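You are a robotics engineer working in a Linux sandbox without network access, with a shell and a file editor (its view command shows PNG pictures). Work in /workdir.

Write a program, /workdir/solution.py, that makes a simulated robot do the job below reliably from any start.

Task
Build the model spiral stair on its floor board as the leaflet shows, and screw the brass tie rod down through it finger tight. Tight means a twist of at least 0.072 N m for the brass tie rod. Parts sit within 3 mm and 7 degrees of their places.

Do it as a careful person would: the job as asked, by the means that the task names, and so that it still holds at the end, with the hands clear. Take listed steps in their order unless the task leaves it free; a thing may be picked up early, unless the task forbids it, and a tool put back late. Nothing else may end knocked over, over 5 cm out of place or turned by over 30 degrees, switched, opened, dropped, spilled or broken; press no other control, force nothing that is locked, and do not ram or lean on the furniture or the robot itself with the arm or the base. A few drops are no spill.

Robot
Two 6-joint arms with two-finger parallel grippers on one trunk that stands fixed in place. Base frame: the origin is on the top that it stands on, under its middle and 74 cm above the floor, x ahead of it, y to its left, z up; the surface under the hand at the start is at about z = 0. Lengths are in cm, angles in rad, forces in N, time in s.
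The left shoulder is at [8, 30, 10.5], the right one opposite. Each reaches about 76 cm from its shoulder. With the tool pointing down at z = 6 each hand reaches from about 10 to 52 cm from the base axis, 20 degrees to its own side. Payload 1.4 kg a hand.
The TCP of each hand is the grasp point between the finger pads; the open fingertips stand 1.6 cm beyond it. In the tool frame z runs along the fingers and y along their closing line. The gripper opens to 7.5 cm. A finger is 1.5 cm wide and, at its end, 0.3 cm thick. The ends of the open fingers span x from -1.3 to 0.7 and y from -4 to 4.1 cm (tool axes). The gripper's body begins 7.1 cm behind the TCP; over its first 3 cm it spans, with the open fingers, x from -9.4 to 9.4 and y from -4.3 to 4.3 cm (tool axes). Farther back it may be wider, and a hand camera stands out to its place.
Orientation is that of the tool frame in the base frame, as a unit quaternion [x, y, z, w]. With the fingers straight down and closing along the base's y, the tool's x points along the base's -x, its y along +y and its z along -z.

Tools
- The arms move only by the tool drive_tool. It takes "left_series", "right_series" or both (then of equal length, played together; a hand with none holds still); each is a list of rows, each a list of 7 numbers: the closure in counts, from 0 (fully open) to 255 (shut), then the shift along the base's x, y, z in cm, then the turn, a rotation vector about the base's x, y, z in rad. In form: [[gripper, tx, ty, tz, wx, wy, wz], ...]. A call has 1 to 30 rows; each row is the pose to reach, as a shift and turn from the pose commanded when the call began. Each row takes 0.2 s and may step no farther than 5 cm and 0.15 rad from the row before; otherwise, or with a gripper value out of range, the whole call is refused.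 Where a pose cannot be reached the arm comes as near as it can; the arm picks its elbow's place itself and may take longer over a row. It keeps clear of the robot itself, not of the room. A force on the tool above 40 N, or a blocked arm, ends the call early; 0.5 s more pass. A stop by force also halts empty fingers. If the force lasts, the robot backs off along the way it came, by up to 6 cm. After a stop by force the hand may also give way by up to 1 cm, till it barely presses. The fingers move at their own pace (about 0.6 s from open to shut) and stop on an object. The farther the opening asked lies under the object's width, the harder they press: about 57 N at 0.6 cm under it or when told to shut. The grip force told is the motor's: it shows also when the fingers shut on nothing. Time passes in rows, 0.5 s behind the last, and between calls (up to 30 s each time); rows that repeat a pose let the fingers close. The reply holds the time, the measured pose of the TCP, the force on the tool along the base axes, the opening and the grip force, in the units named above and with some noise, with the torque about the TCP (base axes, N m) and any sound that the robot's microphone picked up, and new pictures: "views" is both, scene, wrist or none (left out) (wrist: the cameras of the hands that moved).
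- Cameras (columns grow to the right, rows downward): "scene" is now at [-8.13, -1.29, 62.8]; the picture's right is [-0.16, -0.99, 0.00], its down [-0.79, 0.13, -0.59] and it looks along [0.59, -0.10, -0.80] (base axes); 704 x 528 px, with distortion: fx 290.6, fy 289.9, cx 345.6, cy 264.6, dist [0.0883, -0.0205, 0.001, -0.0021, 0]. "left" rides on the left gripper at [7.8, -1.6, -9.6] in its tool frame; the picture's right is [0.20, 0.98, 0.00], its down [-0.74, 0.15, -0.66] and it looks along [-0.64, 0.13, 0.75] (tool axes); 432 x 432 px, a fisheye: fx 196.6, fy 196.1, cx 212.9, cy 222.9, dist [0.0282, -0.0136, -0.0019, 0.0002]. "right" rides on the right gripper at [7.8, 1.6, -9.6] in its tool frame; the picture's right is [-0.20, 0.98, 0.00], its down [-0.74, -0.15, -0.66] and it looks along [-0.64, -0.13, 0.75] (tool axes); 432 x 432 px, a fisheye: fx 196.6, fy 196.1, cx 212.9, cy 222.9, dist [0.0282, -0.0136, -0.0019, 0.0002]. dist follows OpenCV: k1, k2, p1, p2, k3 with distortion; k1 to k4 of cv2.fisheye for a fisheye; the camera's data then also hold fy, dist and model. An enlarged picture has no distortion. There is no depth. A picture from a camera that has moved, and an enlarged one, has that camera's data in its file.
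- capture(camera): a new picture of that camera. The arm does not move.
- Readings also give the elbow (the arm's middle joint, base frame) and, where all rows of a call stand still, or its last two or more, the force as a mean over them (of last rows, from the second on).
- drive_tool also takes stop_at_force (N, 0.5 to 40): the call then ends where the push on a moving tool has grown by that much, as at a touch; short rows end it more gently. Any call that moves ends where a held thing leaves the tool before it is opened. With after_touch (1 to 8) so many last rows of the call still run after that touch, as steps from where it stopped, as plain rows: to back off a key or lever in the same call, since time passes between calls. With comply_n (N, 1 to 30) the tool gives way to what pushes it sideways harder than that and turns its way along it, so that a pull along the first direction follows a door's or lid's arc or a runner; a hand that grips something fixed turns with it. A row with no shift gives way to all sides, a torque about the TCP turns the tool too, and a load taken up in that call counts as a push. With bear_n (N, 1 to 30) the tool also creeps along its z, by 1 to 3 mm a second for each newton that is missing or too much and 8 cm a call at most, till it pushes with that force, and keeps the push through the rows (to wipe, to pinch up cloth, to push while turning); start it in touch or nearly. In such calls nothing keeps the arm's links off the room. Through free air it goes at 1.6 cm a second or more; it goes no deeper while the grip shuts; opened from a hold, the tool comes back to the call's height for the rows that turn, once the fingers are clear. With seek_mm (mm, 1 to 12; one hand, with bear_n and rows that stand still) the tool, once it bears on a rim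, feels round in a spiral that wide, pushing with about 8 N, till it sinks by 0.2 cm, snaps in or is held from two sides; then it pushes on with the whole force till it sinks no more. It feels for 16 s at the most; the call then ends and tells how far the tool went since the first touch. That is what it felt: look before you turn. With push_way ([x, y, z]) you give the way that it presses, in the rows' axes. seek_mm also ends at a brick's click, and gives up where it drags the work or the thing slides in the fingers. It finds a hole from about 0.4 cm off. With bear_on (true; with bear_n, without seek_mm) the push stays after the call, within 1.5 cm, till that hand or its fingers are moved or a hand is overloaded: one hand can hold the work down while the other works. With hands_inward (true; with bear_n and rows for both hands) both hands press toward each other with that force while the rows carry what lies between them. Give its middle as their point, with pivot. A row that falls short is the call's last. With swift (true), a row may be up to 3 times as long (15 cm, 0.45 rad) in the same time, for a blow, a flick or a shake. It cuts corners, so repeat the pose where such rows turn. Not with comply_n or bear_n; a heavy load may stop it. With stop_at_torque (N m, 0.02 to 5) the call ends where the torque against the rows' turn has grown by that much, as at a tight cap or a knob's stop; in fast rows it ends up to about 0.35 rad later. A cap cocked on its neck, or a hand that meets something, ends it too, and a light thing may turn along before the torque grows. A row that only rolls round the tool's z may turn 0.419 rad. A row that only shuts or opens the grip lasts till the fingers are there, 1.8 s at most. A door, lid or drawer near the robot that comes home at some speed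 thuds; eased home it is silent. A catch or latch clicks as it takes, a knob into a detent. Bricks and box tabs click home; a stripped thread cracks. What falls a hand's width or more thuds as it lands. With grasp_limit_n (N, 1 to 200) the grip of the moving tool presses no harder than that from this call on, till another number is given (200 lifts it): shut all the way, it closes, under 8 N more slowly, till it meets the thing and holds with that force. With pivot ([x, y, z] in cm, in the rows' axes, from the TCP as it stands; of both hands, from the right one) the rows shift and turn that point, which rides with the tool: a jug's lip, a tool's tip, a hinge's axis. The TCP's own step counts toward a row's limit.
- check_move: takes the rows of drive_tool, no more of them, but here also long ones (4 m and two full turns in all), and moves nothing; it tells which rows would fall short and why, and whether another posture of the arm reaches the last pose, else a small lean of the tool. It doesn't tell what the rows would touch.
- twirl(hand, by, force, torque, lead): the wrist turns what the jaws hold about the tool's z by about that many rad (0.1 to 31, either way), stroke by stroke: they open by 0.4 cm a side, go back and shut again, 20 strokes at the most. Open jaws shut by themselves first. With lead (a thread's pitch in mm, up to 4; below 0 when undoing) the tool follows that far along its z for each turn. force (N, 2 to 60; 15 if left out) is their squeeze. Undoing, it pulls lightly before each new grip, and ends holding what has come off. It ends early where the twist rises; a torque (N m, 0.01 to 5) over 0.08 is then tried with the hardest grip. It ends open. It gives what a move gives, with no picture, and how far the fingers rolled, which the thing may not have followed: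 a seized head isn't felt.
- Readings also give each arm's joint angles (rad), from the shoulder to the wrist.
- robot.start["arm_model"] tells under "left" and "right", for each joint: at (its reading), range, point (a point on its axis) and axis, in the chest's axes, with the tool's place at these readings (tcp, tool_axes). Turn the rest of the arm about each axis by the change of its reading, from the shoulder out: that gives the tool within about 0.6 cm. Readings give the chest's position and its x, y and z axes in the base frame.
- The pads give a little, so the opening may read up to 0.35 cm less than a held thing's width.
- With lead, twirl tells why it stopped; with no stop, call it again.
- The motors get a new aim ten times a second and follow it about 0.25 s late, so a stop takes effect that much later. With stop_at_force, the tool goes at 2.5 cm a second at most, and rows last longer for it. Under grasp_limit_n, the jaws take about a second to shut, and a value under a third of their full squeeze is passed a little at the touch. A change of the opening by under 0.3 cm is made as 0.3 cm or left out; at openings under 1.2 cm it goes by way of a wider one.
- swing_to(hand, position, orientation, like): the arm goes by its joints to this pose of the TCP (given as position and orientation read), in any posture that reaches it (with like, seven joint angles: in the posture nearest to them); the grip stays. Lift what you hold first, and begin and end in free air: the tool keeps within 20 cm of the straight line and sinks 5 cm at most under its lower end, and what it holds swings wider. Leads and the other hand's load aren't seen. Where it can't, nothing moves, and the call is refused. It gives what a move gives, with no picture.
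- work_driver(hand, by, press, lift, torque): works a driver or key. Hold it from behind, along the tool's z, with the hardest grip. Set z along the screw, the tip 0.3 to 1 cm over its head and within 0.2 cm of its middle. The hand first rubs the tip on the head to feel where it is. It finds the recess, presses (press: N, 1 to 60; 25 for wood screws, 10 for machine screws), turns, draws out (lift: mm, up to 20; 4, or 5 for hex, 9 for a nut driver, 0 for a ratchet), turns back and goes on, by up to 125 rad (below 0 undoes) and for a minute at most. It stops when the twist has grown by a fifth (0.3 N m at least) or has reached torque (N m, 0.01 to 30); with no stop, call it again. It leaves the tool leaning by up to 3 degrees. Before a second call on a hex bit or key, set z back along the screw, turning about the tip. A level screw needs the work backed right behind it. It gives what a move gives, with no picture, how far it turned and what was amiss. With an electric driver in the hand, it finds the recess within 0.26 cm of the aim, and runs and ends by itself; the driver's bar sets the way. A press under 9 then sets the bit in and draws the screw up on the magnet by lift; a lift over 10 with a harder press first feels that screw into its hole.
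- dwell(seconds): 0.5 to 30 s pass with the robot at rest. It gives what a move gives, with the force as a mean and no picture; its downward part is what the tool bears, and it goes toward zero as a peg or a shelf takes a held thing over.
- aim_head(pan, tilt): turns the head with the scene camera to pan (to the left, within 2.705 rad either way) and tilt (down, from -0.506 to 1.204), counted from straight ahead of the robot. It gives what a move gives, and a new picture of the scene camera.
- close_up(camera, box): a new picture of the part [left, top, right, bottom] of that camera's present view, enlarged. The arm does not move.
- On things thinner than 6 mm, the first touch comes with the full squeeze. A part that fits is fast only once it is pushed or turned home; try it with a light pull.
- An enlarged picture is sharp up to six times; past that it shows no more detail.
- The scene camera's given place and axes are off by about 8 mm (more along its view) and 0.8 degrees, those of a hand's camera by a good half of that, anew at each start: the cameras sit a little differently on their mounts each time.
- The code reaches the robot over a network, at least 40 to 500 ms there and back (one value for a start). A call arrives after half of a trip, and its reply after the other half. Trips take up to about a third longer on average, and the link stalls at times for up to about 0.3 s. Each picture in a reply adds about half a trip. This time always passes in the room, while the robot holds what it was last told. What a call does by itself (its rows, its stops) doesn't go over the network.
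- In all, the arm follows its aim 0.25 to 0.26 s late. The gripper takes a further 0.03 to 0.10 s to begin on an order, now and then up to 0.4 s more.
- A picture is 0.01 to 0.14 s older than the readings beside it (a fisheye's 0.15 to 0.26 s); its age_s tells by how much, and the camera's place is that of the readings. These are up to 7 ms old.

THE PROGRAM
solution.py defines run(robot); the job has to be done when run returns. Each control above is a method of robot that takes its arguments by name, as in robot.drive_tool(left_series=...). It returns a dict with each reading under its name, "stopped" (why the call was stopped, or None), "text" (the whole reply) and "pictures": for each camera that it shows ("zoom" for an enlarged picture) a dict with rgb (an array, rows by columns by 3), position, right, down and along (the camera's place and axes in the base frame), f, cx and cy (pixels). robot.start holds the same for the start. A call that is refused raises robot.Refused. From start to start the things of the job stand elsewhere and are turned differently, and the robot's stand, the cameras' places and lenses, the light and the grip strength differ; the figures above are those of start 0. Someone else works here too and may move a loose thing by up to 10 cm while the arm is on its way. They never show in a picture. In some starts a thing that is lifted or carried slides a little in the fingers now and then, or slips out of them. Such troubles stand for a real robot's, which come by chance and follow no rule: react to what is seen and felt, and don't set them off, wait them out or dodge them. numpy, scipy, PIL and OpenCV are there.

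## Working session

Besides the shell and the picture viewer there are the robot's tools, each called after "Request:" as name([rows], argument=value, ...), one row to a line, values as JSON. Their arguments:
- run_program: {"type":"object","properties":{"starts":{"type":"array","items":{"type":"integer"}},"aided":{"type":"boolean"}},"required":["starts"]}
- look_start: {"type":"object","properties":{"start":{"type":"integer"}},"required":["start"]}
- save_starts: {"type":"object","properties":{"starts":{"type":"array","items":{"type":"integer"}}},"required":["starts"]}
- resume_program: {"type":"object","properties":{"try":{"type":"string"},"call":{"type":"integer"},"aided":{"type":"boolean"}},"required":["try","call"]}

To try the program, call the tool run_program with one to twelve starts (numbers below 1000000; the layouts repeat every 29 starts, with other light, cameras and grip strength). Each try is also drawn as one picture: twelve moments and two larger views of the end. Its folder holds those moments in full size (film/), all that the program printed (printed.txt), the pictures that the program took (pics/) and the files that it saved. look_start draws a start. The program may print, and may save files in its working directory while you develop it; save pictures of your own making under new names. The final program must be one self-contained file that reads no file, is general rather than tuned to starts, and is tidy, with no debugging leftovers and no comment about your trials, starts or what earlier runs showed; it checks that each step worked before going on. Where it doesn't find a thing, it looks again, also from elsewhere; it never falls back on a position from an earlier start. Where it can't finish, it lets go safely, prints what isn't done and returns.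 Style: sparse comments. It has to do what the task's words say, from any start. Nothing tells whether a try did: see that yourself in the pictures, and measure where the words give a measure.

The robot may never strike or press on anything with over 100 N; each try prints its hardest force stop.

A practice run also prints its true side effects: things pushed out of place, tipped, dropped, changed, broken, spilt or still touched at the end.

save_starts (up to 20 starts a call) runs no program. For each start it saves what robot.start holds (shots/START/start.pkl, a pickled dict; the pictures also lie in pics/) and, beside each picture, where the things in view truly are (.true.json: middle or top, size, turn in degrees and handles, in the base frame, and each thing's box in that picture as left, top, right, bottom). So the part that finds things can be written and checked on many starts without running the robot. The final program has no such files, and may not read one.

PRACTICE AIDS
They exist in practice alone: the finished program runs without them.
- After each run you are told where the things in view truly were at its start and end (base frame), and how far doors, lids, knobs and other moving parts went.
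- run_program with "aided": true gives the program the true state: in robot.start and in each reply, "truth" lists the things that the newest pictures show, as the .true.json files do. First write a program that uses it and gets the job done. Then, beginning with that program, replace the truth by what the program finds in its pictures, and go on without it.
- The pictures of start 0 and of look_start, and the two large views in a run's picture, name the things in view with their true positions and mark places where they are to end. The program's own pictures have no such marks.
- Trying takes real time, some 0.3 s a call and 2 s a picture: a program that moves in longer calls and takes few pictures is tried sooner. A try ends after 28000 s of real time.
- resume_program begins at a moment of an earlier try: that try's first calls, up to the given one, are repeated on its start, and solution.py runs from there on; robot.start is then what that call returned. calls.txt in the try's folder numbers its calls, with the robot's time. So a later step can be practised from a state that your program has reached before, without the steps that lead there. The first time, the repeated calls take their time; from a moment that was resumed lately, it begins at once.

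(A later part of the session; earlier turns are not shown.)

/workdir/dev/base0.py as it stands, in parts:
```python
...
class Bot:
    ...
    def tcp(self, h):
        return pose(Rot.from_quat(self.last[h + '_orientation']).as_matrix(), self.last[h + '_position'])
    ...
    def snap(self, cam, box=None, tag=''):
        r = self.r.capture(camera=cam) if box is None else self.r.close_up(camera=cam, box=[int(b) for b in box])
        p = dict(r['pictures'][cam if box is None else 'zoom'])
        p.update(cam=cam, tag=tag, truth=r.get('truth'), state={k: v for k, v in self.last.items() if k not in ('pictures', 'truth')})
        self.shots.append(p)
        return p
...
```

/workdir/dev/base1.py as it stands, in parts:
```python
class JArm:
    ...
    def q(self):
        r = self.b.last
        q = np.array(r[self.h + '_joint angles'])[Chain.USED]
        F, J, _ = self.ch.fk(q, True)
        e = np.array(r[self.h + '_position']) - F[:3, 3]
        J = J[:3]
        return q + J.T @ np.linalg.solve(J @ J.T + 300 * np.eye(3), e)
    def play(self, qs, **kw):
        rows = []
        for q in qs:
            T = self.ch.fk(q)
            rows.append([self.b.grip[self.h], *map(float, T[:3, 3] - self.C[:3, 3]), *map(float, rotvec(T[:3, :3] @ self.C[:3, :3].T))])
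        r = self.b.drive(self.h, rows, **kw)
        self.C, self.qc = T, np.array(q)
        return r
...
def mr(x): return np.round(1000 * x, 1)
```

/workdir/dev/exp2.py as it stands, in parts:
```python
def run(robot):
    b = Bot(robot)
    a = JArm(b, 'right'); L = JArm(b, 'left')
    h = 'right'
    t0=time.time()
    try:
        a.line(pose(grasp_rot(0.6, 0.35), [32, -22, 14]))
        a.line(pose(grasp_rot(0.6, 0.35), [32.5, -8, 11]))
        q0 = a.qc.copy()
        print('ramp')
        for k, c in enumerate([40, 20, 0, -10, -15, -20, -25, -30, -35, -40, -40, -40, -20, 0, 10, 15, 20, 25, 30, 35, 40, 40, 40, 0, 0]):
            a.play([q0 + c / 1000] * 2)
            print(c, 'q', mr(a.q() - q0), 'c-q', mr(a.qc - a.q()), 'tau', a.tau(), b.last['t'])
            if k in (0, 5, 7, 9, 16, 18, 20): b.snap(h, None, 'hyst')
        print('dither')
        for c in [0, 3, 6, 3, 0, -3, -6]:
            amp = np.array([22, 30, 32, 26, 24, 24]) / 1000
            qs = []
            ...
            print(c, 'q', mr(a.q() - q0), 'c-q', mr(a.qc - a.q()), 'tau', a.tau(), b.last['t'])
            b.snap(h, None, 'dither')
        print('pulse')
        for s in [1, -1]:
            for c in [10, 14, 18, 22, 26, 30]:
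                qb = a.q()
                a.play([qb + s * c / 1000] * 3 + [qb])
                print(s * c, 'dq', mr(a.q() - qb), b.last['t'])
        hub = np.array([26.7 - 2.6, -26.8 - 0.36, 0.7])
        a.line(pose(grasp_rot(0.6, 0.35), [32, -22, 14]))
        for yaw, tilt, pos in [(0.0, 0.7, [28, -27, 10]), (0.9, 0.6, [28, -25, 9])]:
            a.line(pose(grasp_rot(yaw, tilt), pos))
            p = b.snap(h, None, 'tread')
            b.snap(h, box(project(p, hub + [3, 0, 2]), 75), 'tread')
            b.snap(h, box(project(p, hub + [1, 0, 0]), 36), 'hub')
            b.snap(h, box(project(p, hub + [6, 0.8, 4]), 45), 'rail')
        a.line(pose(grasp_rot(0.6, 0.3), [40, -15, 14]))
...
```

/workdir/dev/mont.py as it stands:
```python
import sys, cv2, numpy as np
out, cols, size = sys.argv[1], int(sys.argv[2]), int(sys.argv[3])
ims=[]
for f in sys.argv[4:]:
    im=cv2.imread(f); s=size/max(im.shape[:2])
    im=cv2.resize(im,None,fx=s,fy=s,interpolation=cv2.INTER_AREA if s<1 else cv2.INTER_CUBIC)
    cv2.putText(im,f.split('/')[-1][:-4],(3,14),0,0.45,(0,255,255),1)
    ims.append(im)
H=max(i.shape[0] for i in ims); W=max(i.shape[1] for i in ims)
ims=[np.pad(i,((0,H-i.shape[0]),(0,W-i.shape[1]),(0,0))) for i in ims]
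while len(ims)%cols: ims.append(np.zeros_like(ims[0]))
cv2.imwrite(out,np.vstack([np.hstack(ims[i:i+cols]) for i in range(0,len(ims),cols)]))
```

Request:
run_program(starts=[0])

```text
start 0: the program crashed; ended at 43 s after 35 calls; force stops 0; side effects: none; picture: runs/004_start0/film.png
truly, at the start (base frame, cm): stair floor board middle [32.5, -8.0, 3.2], turned -90.0 degrees; stair tread middle [44.3, 15.2, 3.3], turned -130.0 degrees; stair tread middle [15.7, -24.9, 3.3], turned -155.0 degrees; stair tread middle [34.1, 8.7, 3.3], turned 165.0 degrees; stair tread middle [23.8, 8.8, 3.3], turned 57.0 degrees; stair tread middle [17.0, 18.1, 3.3], turned -55.0 degrees; stair tread middle [42.8, -29.6, 3.3], turned 51.0 degrees; stair tread middle [17.2, -9.2, 3.3], turned -127.0 degrees; stair tread middle [26.7, -26.8, 3.3], turned 8.0 degrees; stair tread middle [33.4, 23.6, 3.3], turned -114.0 degrees; stair landing middle [47.1, -1.9, 3.4], turned -101.0 degrees; brass tie rod middle [25.4, 19.1, 9.6], turned 90.0 degrees; fire log pack middle [35.0, 35.0, 0.9], turned -82.0 degrees; brick panel pack middle [24.5, 35.0, 0.8], turned -10.0 degrees; brown card box right lid wing middle [32.5, 45.9, 0.2], turned to 0.0 degrees (shut 90.0, open 0.0); brown card box right back ear middle [23.8, 44.8, 0.2], turned to 0.0 degrees (shut 90.0, open 0.0)
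truly, at the end (base frame, cm): stair floor board middle [32.5, -8.0, 3.2], turned -90.0 degrees; stair tread middle [44.3, 15.2, 3.3], turned -130.0 degrees; stair tread middle [15.7, -24.9, 3.3], turned -155.0 degrees; stair tread middle [34.1, 8.7, 3.3], turned 165.0 degrees; stair tread middle [23.8, 8.8, 3.3], turned 57.0 degrees; stair tread middle [17.0, 18.1, 3.3], turned -55.0 degrees; stair tread middle [42.8, -29.6, 3.3], turned 51.0 degrees; stair tread middle [17.2, -9.2, 3.3], turned -127.0 degrees; stair tread middle [26.7, -26.8, 3.3], turned 8.0 degrees; stair tread middle [33.4, 23.6, 3.3], turned -114.0 degrees; stair landing middle [47.1, -1.9, 3.4], turned -101.0 degrees; brass tie rod middle [25.4, 19.1, 9.6], turned 90.0 degrees; fire log pack middle [35.0, 35.0, 0.9], turned -82.0 degrees; brick panel pack middle [24.5, 35.0, 0.8], turned -10.0 degrees; brown card box right lid wing middle [32.5, 45.9, 0.2], turned to 0.0 degrees (shut 90.0, open 0.0); brown card box right back ear middle [23.8, 44.8, 0.2], turned to 0.0 degrees (shut 90.0, open 0.0)
truly, parts that move: brown card box right lid wing turns from 90 (shut) to 0 (open) degrees: 0 at the start, 0 to 0 on the way, 0 at the end; brown card box right back ear turns from 90 (shut) to 0 (open) degrees: 0 at the start, 0 to 0 on the way, 0 at the end
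.39 -0.11  0.09] 22.9
-20 q [-28.9 -14.9 -22.  -18.8 -30.4 -30.5] c-q [ 8.9 -5.1  2.  -1.2 10.4 10.5] tau [-0.01  0.29 -0.14 -0.3  -0.03 -0.01] 24.2
0 q [-11.  -14.5 -10.5 -16.6 -14.3 -18.6] c-q [11.  14.5 10.5 16.6 14.3 18.6] tau [-0.55 -0.63 -1.04 -0.57  0.24 -0.09] 25.5
10 q [ -0.7  -8.8   2.1 -10.6  -2.5  -9.5] c-q [10.7 18.8  7.9 20.6 12.5 19.5] tau [-0.09 -0.85 -0.77 -0.14  0.05 -0.09] 26.8
15 q [ 4.   0.   3.2 -3.3  2.1 -2.7] c-q [11.  15.  11.8 18.3 12.9 17.7] tau [-0.11 -0.63 -0.59 -0.13  0.03 -0.08] 28.2
20 q [13.7  3.2  6.5  4.6 11.3  7.5] c-q [ 6.3 16.8 13.5 15.4  8.7 12.5] tau [-0.12 -0.36 -0.21  0.03  0.03 -0.07] 29.5
25 q [16.9  7.8 14.9  4.3 18.7 13.4] c-q [ 8.1 17.2 10.1 20.7  6.3 11.6] tau [-0.32 -0.77 -0.46  0.08  0.17 -0.09] 31.5
30 q [19.6 14.7 15.2 17.7 18.9 18.4] c-q [10.4 15.3 14.8 12.3 11.1 11.6] tau [-0.39 -0.29 -0.4  -0.21  0.2  -0.12] 32.9
35 q [23.  15.9 22.6 19.3 21.2 18.3] c-q [12.  19.1 12.4 15.7 13.8 16.7] tau [-0.54 -0.77 -0.78 -0.19  0.28 -0.11] 34.8
40 q [30.4 22.6 22.4 26.2 28.  28.4] c-q [ 9.6 17.4 17.6 13.8 12.  11.6] tau [-0.27 -0.56 -0.57 -0.16  0.13 -0.11] 36.3
40 q [30.1 22.4 25.3 26.2 28.1 28.3] c-q [ 9.9 17.6 14.7 13.8 11.9 11.7] tau [-0.4  -0.38 -0.5  -0.21  0.18 -0.05] 38.3
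40 q [30.4 22.7 25.6 26.4 27.9 28.4] c-q [ 9.6 17.3 14.4 13.6 12.1 11.6] tau [-0.38 -0.55 -0.66 -0.24  0.19 -0.12] 39.6
0 q [ 7.9 17.5 25.6 14.4 11.7 11.4] c-q [ -7.9 -17.5 -25.6 -14.4 -11.7 -11.4] tau [ 0.3   0.68  0.47 -0.02 -0.13  0.11] 41.0
0 q [ 7.4 17.1 25.1 14.2  9.9 11.4] c-q [ -7.4 -17.1 -25.1 -14.2  -9.9 -11.4] tau [ 0.27  0.63  0.53  0.08 -0.13  0.12] 42.3
dither
real 31.16857075691223
Traceback (most recent call last):
  File "solution.py", line 163, in run
    a.play(qs + [q0 + c / 1000])
    ~~~~~~^^^^^^^^^^^^^^^^^^^^^^
  File "solution.py", line 125, in play
    r = self.b.drive(self.h, rows, **kw)
  File "solution.py", line 71, in drive
    self.last = self.r.drive_tool(**{h + '_series': rows}, **kw)
                ~~~~~~~~~~~~~~~~~^^^^^^^^^^^^^^^^^^^^^^^^^^^^^^^
Refused: row 3 steps farther than a row can; nothing moved
```

```bash
cd /workdir/runs/004_start0; cut -c1-170 printed.txt | head -15
```

```text
ramp
40 q [32.9 29.6 20.8 30.6 27.7 25.4] c-q [ 7.1 10.4 19.2  9.4 12.3 14.6] tau [-0.35 -0.49 -0.48 -0.13  0.15 -0.06] 5.6
20 q [26.6 29.1 20.7 30.9 27.9 27.4] c-q [ -6.6  -9.1  -0.7 -10.9  -7.9  -7.4] tau [ 0.21  0.16  0.48  0.32 -0.12  0.07] 7.6
0 q [ 6.  27.6  7.  24.8  9.7 11.4] c-q [ -6.  -27.6  -7.  -24.8  -9.7 -11.4] tau [ 0.13  0.87  0.91  0.25 -0.05  0.08] 8.9
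-10 q [ 2.3 17.6  2.9 11.8  5.   2.4] c-q [-12.3 -27.6 -12.9 -21.8 -15.  -12.4] tau [ 0.44  0.83  0.77  0.16 -0.17  0.03] 10.2
-15 q [-3.1 16.  -2.3  5.3 -1.8 -4.7] c-q [-11.9 -31.  -12.7 -20.3 -13.2 -10.3] tau [ 0.4   1.18  1.14  0.26 -0.2   0.1 ] 11.7
-20 q [ -9.5   8.2  -6.1   0.1  -7.1 -11.6] c-q [-10.5 -28.2 -13.9 -20.1 -12.9  -8.4] tau [ 0.17  0.98  0.74  0.02 -0.09  0.06] 13.0
-25 q [-15.1   1.2  -6.2  -7.  -12.3 -16.6] c-q [ -9.9 -26.2 -18.8 -18.  -12.7  -8.4] tau [ 0.16  0.78  0.87  0.31 -0.07  0.08] 15.0
-30 q [-23.   -5.3 -10.6  -9.8 -19.3 -23.6] c-q [ -7.  -24.7 -19.4 -20.2 -10.7  -6.4] tau [ 0.16  0.8   0.88  0.27 -0.07  0.06] 16.3
-35 q [-27.7  -9.3 -19.3 -12.9 -26.  -26.7] c-q [ -7.3 -25.7 -15.7 -22.1  -9.   -8.3] tau [ 0.47  1.03  1.12  0.39 -0.21  0.13] 18.3
-40 q [-33.8 -15.1 -20.4 -19.1 -31.4 -32.5] c-q [ -6.2 -24.9 -19.6 -20.9  -8.6  -7.5] tau [ 0.62  0.86  1.02  0.41 -0.29  0.14] 19.6
-40 q [-34.7 -15.3 -21.8 -19.  -33.  -32.6] c-q [ -5.3 -24.7 -18.2 -21.   -7.   -7.4] tau [ 0.38  1.08  1.01  0.26 -0.15  0.08] 21.6
-40 q [-34.5 -15.3 -22.1 -19.3 -33.1 -32.6] c-q [ -5.5 -24.7 -17.9 -20.7  -6.9  -7.4] tau [ 0.21  0.71  0.87  0.39 -0.11  0.09] 22.9
-20 q [-28.9 -14.9 -22.  -18.8 -30.4 -30.5] c-q [ 8.9 -5.1  2.  -1.2 10.4 10.5] tau [-0.01  0.29 -0.14 -0.3  -0.03 -0.01] 24.2
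0 q [-11.  -14.5 -10.5 -16.6 -14.3 -18.6] c-q [11.  14.5 10.5 16.6 14.3 18.6] tau [-0.55 -0.63 -1.04 -0.57  0.24 -0.09] 25.5
```

```bash
cd /workdir/dev; python3 - <<'EOF'
s=open('exp2.py').read()
a=s.index("        print('ramp')"); e=s.index("        hub = np.array")
new='''        amp = np.array([13, 26, -22, 22, 15, 17]) / 1000
        for rep, lo, hi in [(2, 0.4, 1.2), (1, 0.5, 1.6)]:
          print('dither', rep)
          for c in [0, 3, 6, 3, 0, -3, -6, -6]:
            qs = []
            for i, s in enumerate(np.linspace(hi, lo, 24 // rep)):
                qs += [q0 + c / 1000 + amp * s * (-1) ** i] * rep
            a.play(qs + [q0 + c / 1000])
            print(c, 'q', mr(a.q() - q0), 'c-q', mr(a.qc - a.q()), 'pos', b.tcp(h)[:3, 3], b.last['t'])
            if rep == 2: b.snap(h, None, 'dither')
        for n in (1, 3):
          print('pulse', n)
          for s in [1, -1]:
            for c in [0.5, 0.7, 0.85, 1, 1, 1.15, 1.3, 1.6]:
                qb = a.q()
                a.play([qb + s * c * amp] * n + [qb])
                print(s * c, 'dq', mr(a.q() - qb), b.last['t'])
            b.snap(h, None, 'pulse')
'''
open('exp2.py','w').write(s[:a]+new+s[e:])
EOF
cat kin.py base0.py base1.py exp2.py > ../solution.py
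```

```text
(no output)
```

Request:
run_program(starts=[0], aided=true)

```text
start 0: the program ran to its end; ended at 184 s after 83 calls; force stops 0; side effects: none; picture: runs/005_start0/film.png
truly, at the start (base frame, cm): stair floor board middle [32.5, -8.0, 3.2], turned -90.0 degrees; stair tread middle [44.3, 15.2, 3.3], turned -130.0 degrees; stair tread middle [15.7, -24.9, 3.3], turned -155.0 degrees; stair tread middle [34.1, 8.7, 3.3], turned 165.0 degrees; stair tread middle [23.8, 8.8, 3.3], turned 57.0 degrees; stair tread middle [17.0, 18.1, 3.3], turned -55.0 degrees; stair tread middle [42.8, -29.6, 3.3], turned 51.0 degrees; stair tread middle [17.2, -9.2, 3.3], turned -127.0 degrees; stair tread middle [26.7, -26.8, 3.3], turned 8.0 degrees; stair tread middle [33.4, 23.6, 3.3], turned -114.0 degrees; stair landing middle [47.1, -1.9, 3.4], turned -101.0 degrees; brass tie rod middle [25.4, 19.1, 9.6], turned 90.0 degrees; fire log pack middle [35.0, 35.0, 0.9], turned -82.0 degrees; brick panel pack middle [24.5, 35.0, 0.8], turned -10.0 degrees; brown card box right lid wing middle [32.5, 45.9, 0.2], turned to 0.0 degrees (shut 90.0, open 0.0); brown card box right back ear middle [23.8, 44.8, 0.2], turned to 0.0 degrees (shut 90.0, open 0.0)
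truly, at the end (base frame, cm): stair floor board middle [32.5, -8.0, 3.2], turned -90.0 degrees; stair tread middle [44.3, 15.2, 3.3], turned -130.0 degrees; stair tread middle [15.7, -24.9, 3.3], turned -155.0 degrees; stair tread middle [34.1, 8.7, 3.3], turned 165.0 degrees; stair tread middle [23.8, 8.8, 3.3], turned 57.0 degrees; stair tread middle [17.0, 18.1, 3.3], turned -55.0 degrees; stair tread middle [42.8, -29.6, 3.3], turned 51.0 degrees; stair tread middle [17.2, -9.2, 3.3], turned -127.0 degrees; stair tread middle [26.7, -26.8, 3.3], turned 8.0 degrees; stair tread middle [33.4, 23.6, 3.3], turned -114.0 degrees; stair landing middle [47.1, -1.9, 3.4], turned -101.0 degrees; brass tie rod middle [25.4, 19.1, 9.6], turned 90.0 degrees; brick panel pack middle [24.5, 35.0, 0.8], turned -10.0 degrees; fire log pack middle [35.0, 35.0, 0.9], turned -82.0 degrees; red doll t-shirt middle [35.8, -57.8, 2.0], its own corners (two of the hem, then the upper outer ends) [[31.4, -55.7, 0.1], [34.6, -56.1, 0.2], [29.6, -54.8, 0.3], [38.9, -63.2, 0.1]], the middle of its top edge [36.6, -50.9, 0.2], 28% lying open; leaflet middle [62.9, -4.7, 13.3], turned -90.0 degrees
truly, parts that move: brown card box right lid wing turns from 90 (shut) to 0 (open) degrees: 0 at the start, 0 to 0 on the way, 0 at the end; brown card box right back ear turns from 90 (shut) to 0 (open) degrees: 0 at the start, 0 to 0 on the way, 0 at the end
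] c-q [ 1.2  0.2 -1.2  2.4 -0.2  0.7] pos [32.4  -8.07 10.79] 68.8
6 q [7.7 7.8 4.2 7.7 6.8 6.4] c-q [-1.7 -1.8  1.8 -1.7 -0.8 -0.4] pos [32.16 -8.05 10.6 ] 74.8
3 q [7.7 8.1 4.8 4.9 6.8 6.4] c-q [-4.7 -5.1 -1.8 -1.9 -3.8 -3.4] pos [32.2  -8.02 10.58] 80.7
0 q [4.4 6.1 4.5 0.7 3.  2.4] c-q [-4.4 -6.1 -4.5 -0.7 -3.  -2.4] pos [32.33 -8.   10.67] 86.7
-3 q [ 0.5  4.8  3.4 -3.1  1.9  1.4] c-q [-3.5 -7.8 -6.4  0.1 -4.9 -4.4] pos [32.5  -8.01 10.76] 92.8
-6 q [-2.6  2.2  2.4 -6.7 -2.  -2.6] c-q [-3.4 -8.2 -8.4  0.7 -4.  -3.4] pos [32.62 -7.99 10.89] 98.7
-6 q [-2.8  1.4 -2.9 -2.9 -2.  -4.7] c-q [-3.2 -7.4 -3.1 -3.1 -4.  -1.3] pos [32.67 -7.97 11.05] 104.7
pulse 1
0.5 dq [ 3.1  1.5 -1.   0.4 -0.   0. ] 106.0
0.7 dq [-0.8 -0.7  0.5 -0.5 -0.6  0.2] 107.4
0.85 dq [-0.1 -0.1  0.1  0.1  0.1 -0. ] 108.8
1 dq [ 0.8  0.3 -0.1  0.7  0.6 -0.1] 110.1
1 dq [-0.5 -0.3  0.   0.2 -0.7  0.2] 111.5
1.15 dq [ 1.7  0.8 -0.8  4.1  2.2  2. ] 112.8
1.3 dq [-0.4  1.1  0.1  2.7  0.2  1.9] 114.2
1.6 dq [ 0.2  8.1 -1.3  6.9  2.9  3. ] 115.5
-0.5 dq [ 1.1 -0.5  1.1 -0.5  0.5 -0.1] 117.6
-0.7 dq [0. 0. 0. 0. 0. 0.] 119.0
-0.85 dq [ 0.5  0.3  1.5 -1.7 -0.3  0.1] 120.3
-1 dq [ 1.3 -0.4  4.1 -3.6  0.3 -0.1] 121.7
-1 dq [ 0.6  0.1  1.1 -1.9 -0.3  0.1] 123.1
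-1.15 dq [-0.1 -0.1  0.1  0.1  0.1 -0. ] 124.5
-1.3 dq [-0.1  0.   4.4 -4.8 -1.  -0. ] 125.8
-1.6 dq [ 1.  -3.8  8.4 -7.7 -0.5 -0.9] 127.2
pulse 3
0.5 dq [-0.3  0.  -0.  -0.   0.1 -0. ] 129.5
0.7 dq [-0.7  1.4 -0.1  0.3  0.3  0.9] 131.3
0.85 dq [ 0.3  4.   0.   3.4 -0.1  2. ] 133.1
1 dq [-0.4 12.7 -1.7  7.5  3.2  4.9] 134.9
1 dq [ 2.7 14.6 -3.7  6.7  3.2  4.2] 136.6
1.15 dq [ 3.8 13.8 -3.6  9.8  4.1  6.7] 138.4
1.3 dq [ 4.5 19.9 -6.7 11.4  6.3  8.2] 140.2
1.6 dq [ 6.1 17.3 -0.3 10.2 12.4 10.9] 142.0
-0.5 dq [ 0.2  0.9 -0.5 -4.1 -0.1  0.1] 144.4
-0.7 dq [-0.6 -0.3  2.5 -3.3  0.3 -0.1] 146.2
-0.85 dq [-0.   0.   3.6 -4.5 -0.  -0. ] 147.9
-1 dq [ 0.2 -2.4 11.9 -9.8 -1.1 -4. ] 149.6
-1 dq [-0.   0.2  5.  -8.2 -2.  -3. ] 151.3
-1.15 dq [-0.2 -1.4  2.  -3.5 -1.9 -2. ] 153.0
-1.3 dq [-0.6 -4.5  7.2 -9.2 -5.7 -4.8] 154.8
-1.6 dq [ -2.4 -17.8  16.2 -16.3  -6.3 -11.2] 156.6
no (None, array([[-0.26, -0.96,  0.08, 48.  ],
       [-0.92,  0.27,  0.28, -1.  ],
       [-0.3 ,  0.  , -0.96, 12.  ],
       [ 0.  ,  0.  ,  0.  ,  1.  ]]))
no (array([0.55, 0.95, 0.49, 1.57, 1.6 , 0.27]), array([[-0.98, -0.2 ,  0.1 , 46.  ],
       [-0.2 ,  0.98,  0.02, -3.  ],
       [-0.1 ,  0.  , -1.  , 10.  ],
       [ 0.  ,  0.  ,  0.  ,  1.  ]]))
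real 129.87412405014038
```

```bash
cd /workdir/runs/; ls; cut -c1-170 005*/printed.txt | head -70; ls 005*/pics | grep png
```

```text
001_start0
003_start0
004_start0
005_start0
dither 2
0 q [-0.2  3.2  1.4  0.6  1.3  1.5] c-q [ 0.2 -3.2 -1.4 -0.6 -1.3 -1.5] pos [32.47 -8.04 10.85] 10.2
3 q [2.2 8.7 3.6 2.4 3.1 2.3] c-q [ 0.8 -5.7 -0.6  0.6 -0.1  0.7] pos [32.37 -8.07 10.6 ] 16.9
6 q [ 4.4 11.8  3.2  7.6  6.9  6.4] c-q [ 1.6 -5.8  2.8 -1.6 -0.9 -0.4] pos [32.26 -8.12 10.5 ] 23.5
3 q [2.1 4.7 7.2 3.8 3.1 2.3] c-q [ 0.9 -1.7 -4.2 -0.8 -0.1  0.7] pos [32.28 -8.15 10.63] 30.1
0 q [ 0.6  3.1  6.5 -2.3  1.8 -0.6] c-q [-0.6 -3.1 -6.5  2.3 -1.8  0.6] pos [32.42 -8.08 10.72] 36.6
-3 q [-2.4 -1.7  3.8 -5.1 -0.2 -2.6] c-q [-0.6 -1.3 -6.8  2.1 -2.8 -0.4] pos [32.58 -8.05 10.96] 43.2
-6 q [-2.2  1.  -6.1 -2.8 -2.2 -4.6] c-q [-3.8 -7.   0.1 -3.2 -3.8 -1.4] pos [32.71 -7.9  11.16] 49.8
-6 q [-6.5 -3.  -0.3 -9.7 -5.1 -5.6] c-q [ 0.5 -3.  -5.7  3.7 -0.9 -0.4] pos [32.79 -7.97 11.14] 56.3
dither 1
0 q [ 0.5 -1.9 -0.1  1.   1.9 -0.6] c-q [-0.5  1.9  0.1 -1.  -1.9  0.6] pos [32.49 -8.03 11.06] 62.8
3 q [1.8 2.8 4.2 0.6 3.2 2.3] c-q [ 1.2  0.2 -1.2  2.4 -0.2  0.7] pos [32.4  -8.07 10.79] 68.8
6 q [7.7 7.8 4.2 7.7 6.8 6.4] c-q [-1.7 -1.8  1.8 -1.7 -0.8 -0.4] pos [32.16 -8.05 10.6 ] 74.8
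3 q [7.7 8.1 4.8 4.9 6.8 6.4] c-q [-4.7 -5.1 -1.8 -1.9 -3.8 -3.4] pos [32.2  -8.02 10.58] 80.7
0 q [4.4 6.1 4.5 0.7 3.  2.4] c-q [-4.4 -6.1 -4.5 -0.7 -3.  -2.4] pos [32.33 -8.   10.67] 86.7
-3 q [ 0.5  4.8  3.4 -3.1  1.9  1.4] c-q [-3.5 -7.8 -6.4  0.1 -4.9 -4.4] pos [32.5  -8.01 10.76] 92.8
-6 q [-2.6  2.2  2.4 -6.7 -2.  -2.6] c-q [-3.4 -8.2 -8.4  0.7 -4.  -3.4] pos [32.62 -7.99 10.89] 98.7
-6 q [-2.8  1.4 -2.9 -2.9 -2.  -4.7] c-q [-3.2 -7.4 -3.1 -3.1 -4.  -1.3] pos [32.67 -7.97 11.05] 104.7
pulse 1
0.5 dq [ 3.1  1.5 -1.   0.4 -0.   0. ] 106.0
0.7 dq [-0.8 -0.7  0.5 -0.5 -0.6  0.2] 107.4
0.85 dq [-0.1 -0.1  0.1  0.1  0.1 -0. ] 108.8
1 dq [ 0.8  0.3 -0.1  0.7  0.6 -0.1] 110.1
1 dq [-0.5 -0.3  0.   0.2 -0.7  0.2] 111.5
1.15 dq [ 1.7  0.8 -0.8  4.1  2.2  2. ] 112.8
1.3 dq [-0.4  1.1  0.1  2.7  0.2  1.9] 114.2
1.6 dq [ 0.2  8.1 -1.3  6.9  2.9  3. ] 115.5
-0.5 dq [ 1.1 -0.5  1.1 -0.5  0.5 -0.1] 117.6
-0.7 dq [0. 0. 0. 0. 0. 0.] 119.0
-0.85 dq [ 0.5  0.3  1.5 -1.7 -0.3  0.1] 120.3
-1 dq [ 1.3 -0.4  4.1 -3.6  0.3 -0.1] 121.7
-1 dq [ 0.6  0.1  1.1 -1.9 -0.3  0.1] 123.1
-1.15 dq [-0.1 -0.1  0.1  0.1  0.1 -0. ] 124.5
-1.3 dq [-0.1  0.   4.4 -4.8 -1.  -0. ] 125.8
-1.6 dq [ 1.  -3.8  8.4 -7.7 -0.5 -0.9] 127.2
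pulse 3
0.5 dq [-0.3  0.  -0.  -0.   0.1 -0. ] 129.5
0.7 dq [-0.7  1.4 -0.1  0.3  0.3  0.9] 131.3
0.85 dq [ 0.3  4.   0.   3.4 -0.1  2. ] 133.1
1 dq [-0.4 12.7 -1.7  7.5  3.2  4.9] 134.9
1 dq [ 2.7 14.6 -3.7  6.7  3.2  4.2] 136.6
1.15 dq [ 3.8 13.8 -3.6  9.8  4.1  6.7] 138.4
1.3 dq [ 4.5 19.9 -6.7 11.4  6.3  8.2] 140.2
1.6 dq [ 6.1 17.3 -0.3 10.2 12.4 10.9] 142.0
-0.5 dq [ 0.2  0.9 -0.5 -4.1 -0.1  0.1] 144.4
-0.7 dq [-0.6 -0.3  2.5 -3.3  0.3 -0.1] 146.2
-0.85 dq [-0.   0.   3.6 -4.5 -0.  -0. ] 147.9
-1 dq [ 0.2 -2.4 11.9 -9.8 -1.1 -4. ] 149.6
-1 dq [-0.   0.2  5.  -8.2 -2.  -3. ] 151.3
-1.15 dq [-0.2 -1.4  2.  -3.5 -1.9 -2. ] 153.0
-1.3 dq [-0.6 -4.5  7.2 -9.2 -5.7 -4.8] 154.8
-1.6 dq [ -2.4 -17.8  16.2 -16.3  -6.3 -11.2] 156.6
no (None, array([[-0.26, -0.96,  0.08, 48.  ],
       [-0.92,  0.27,  0.28, -1.  ],
       [-0.3 ,  0.  , -0.96, 12.  ],
       [ 0.  ,  0.  ,  0.  ,  1.  ]]))
no (array([0.55, 0.95, 0.49, 1.57, 1.6 , 0.27]), array([[-0.98, -0.2 ,  0.1 , 46.  ],
       [-0.2 ,  0.98,  0.02, -3.  ],
       [-0.1 ,  0.  , -1.  , 10.  ],
       [ 0.  ,  0.  ,  0.  ,  1.  ]]))
real 129.87412405014038
000_left.png
000_right.png
000_scene.png
005_right.png
008_right.png
011_right.png
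014_right.png
017_right.png
020_right.png
023_right.png
026_right.png
052_right.png
063_right.png
074_right.png
085_right.png
088_right.png
089_zoom.png
091_zoom.png
092_zoom.png
094_right.png
095_zoom.png
096_zoom.png
097_zoom.png
103_left.png
104_zoom.png
105_zoom.png
108_left.png
109_zoom.png
```

```bash
cd /workdir/dev; P=../runs/005_start0/pics; python3 mont.py ../pics/a.png 3 432 $P/089_zoom.png $P/091_zoom.png $P/092_zoom.png $P/095_zoom.png $P/096_zoom.png $P/097_zoom.png $P/104_zoom.png $P/105_zoom.png $P/109_zoom.png
```

```text
(no output)
```

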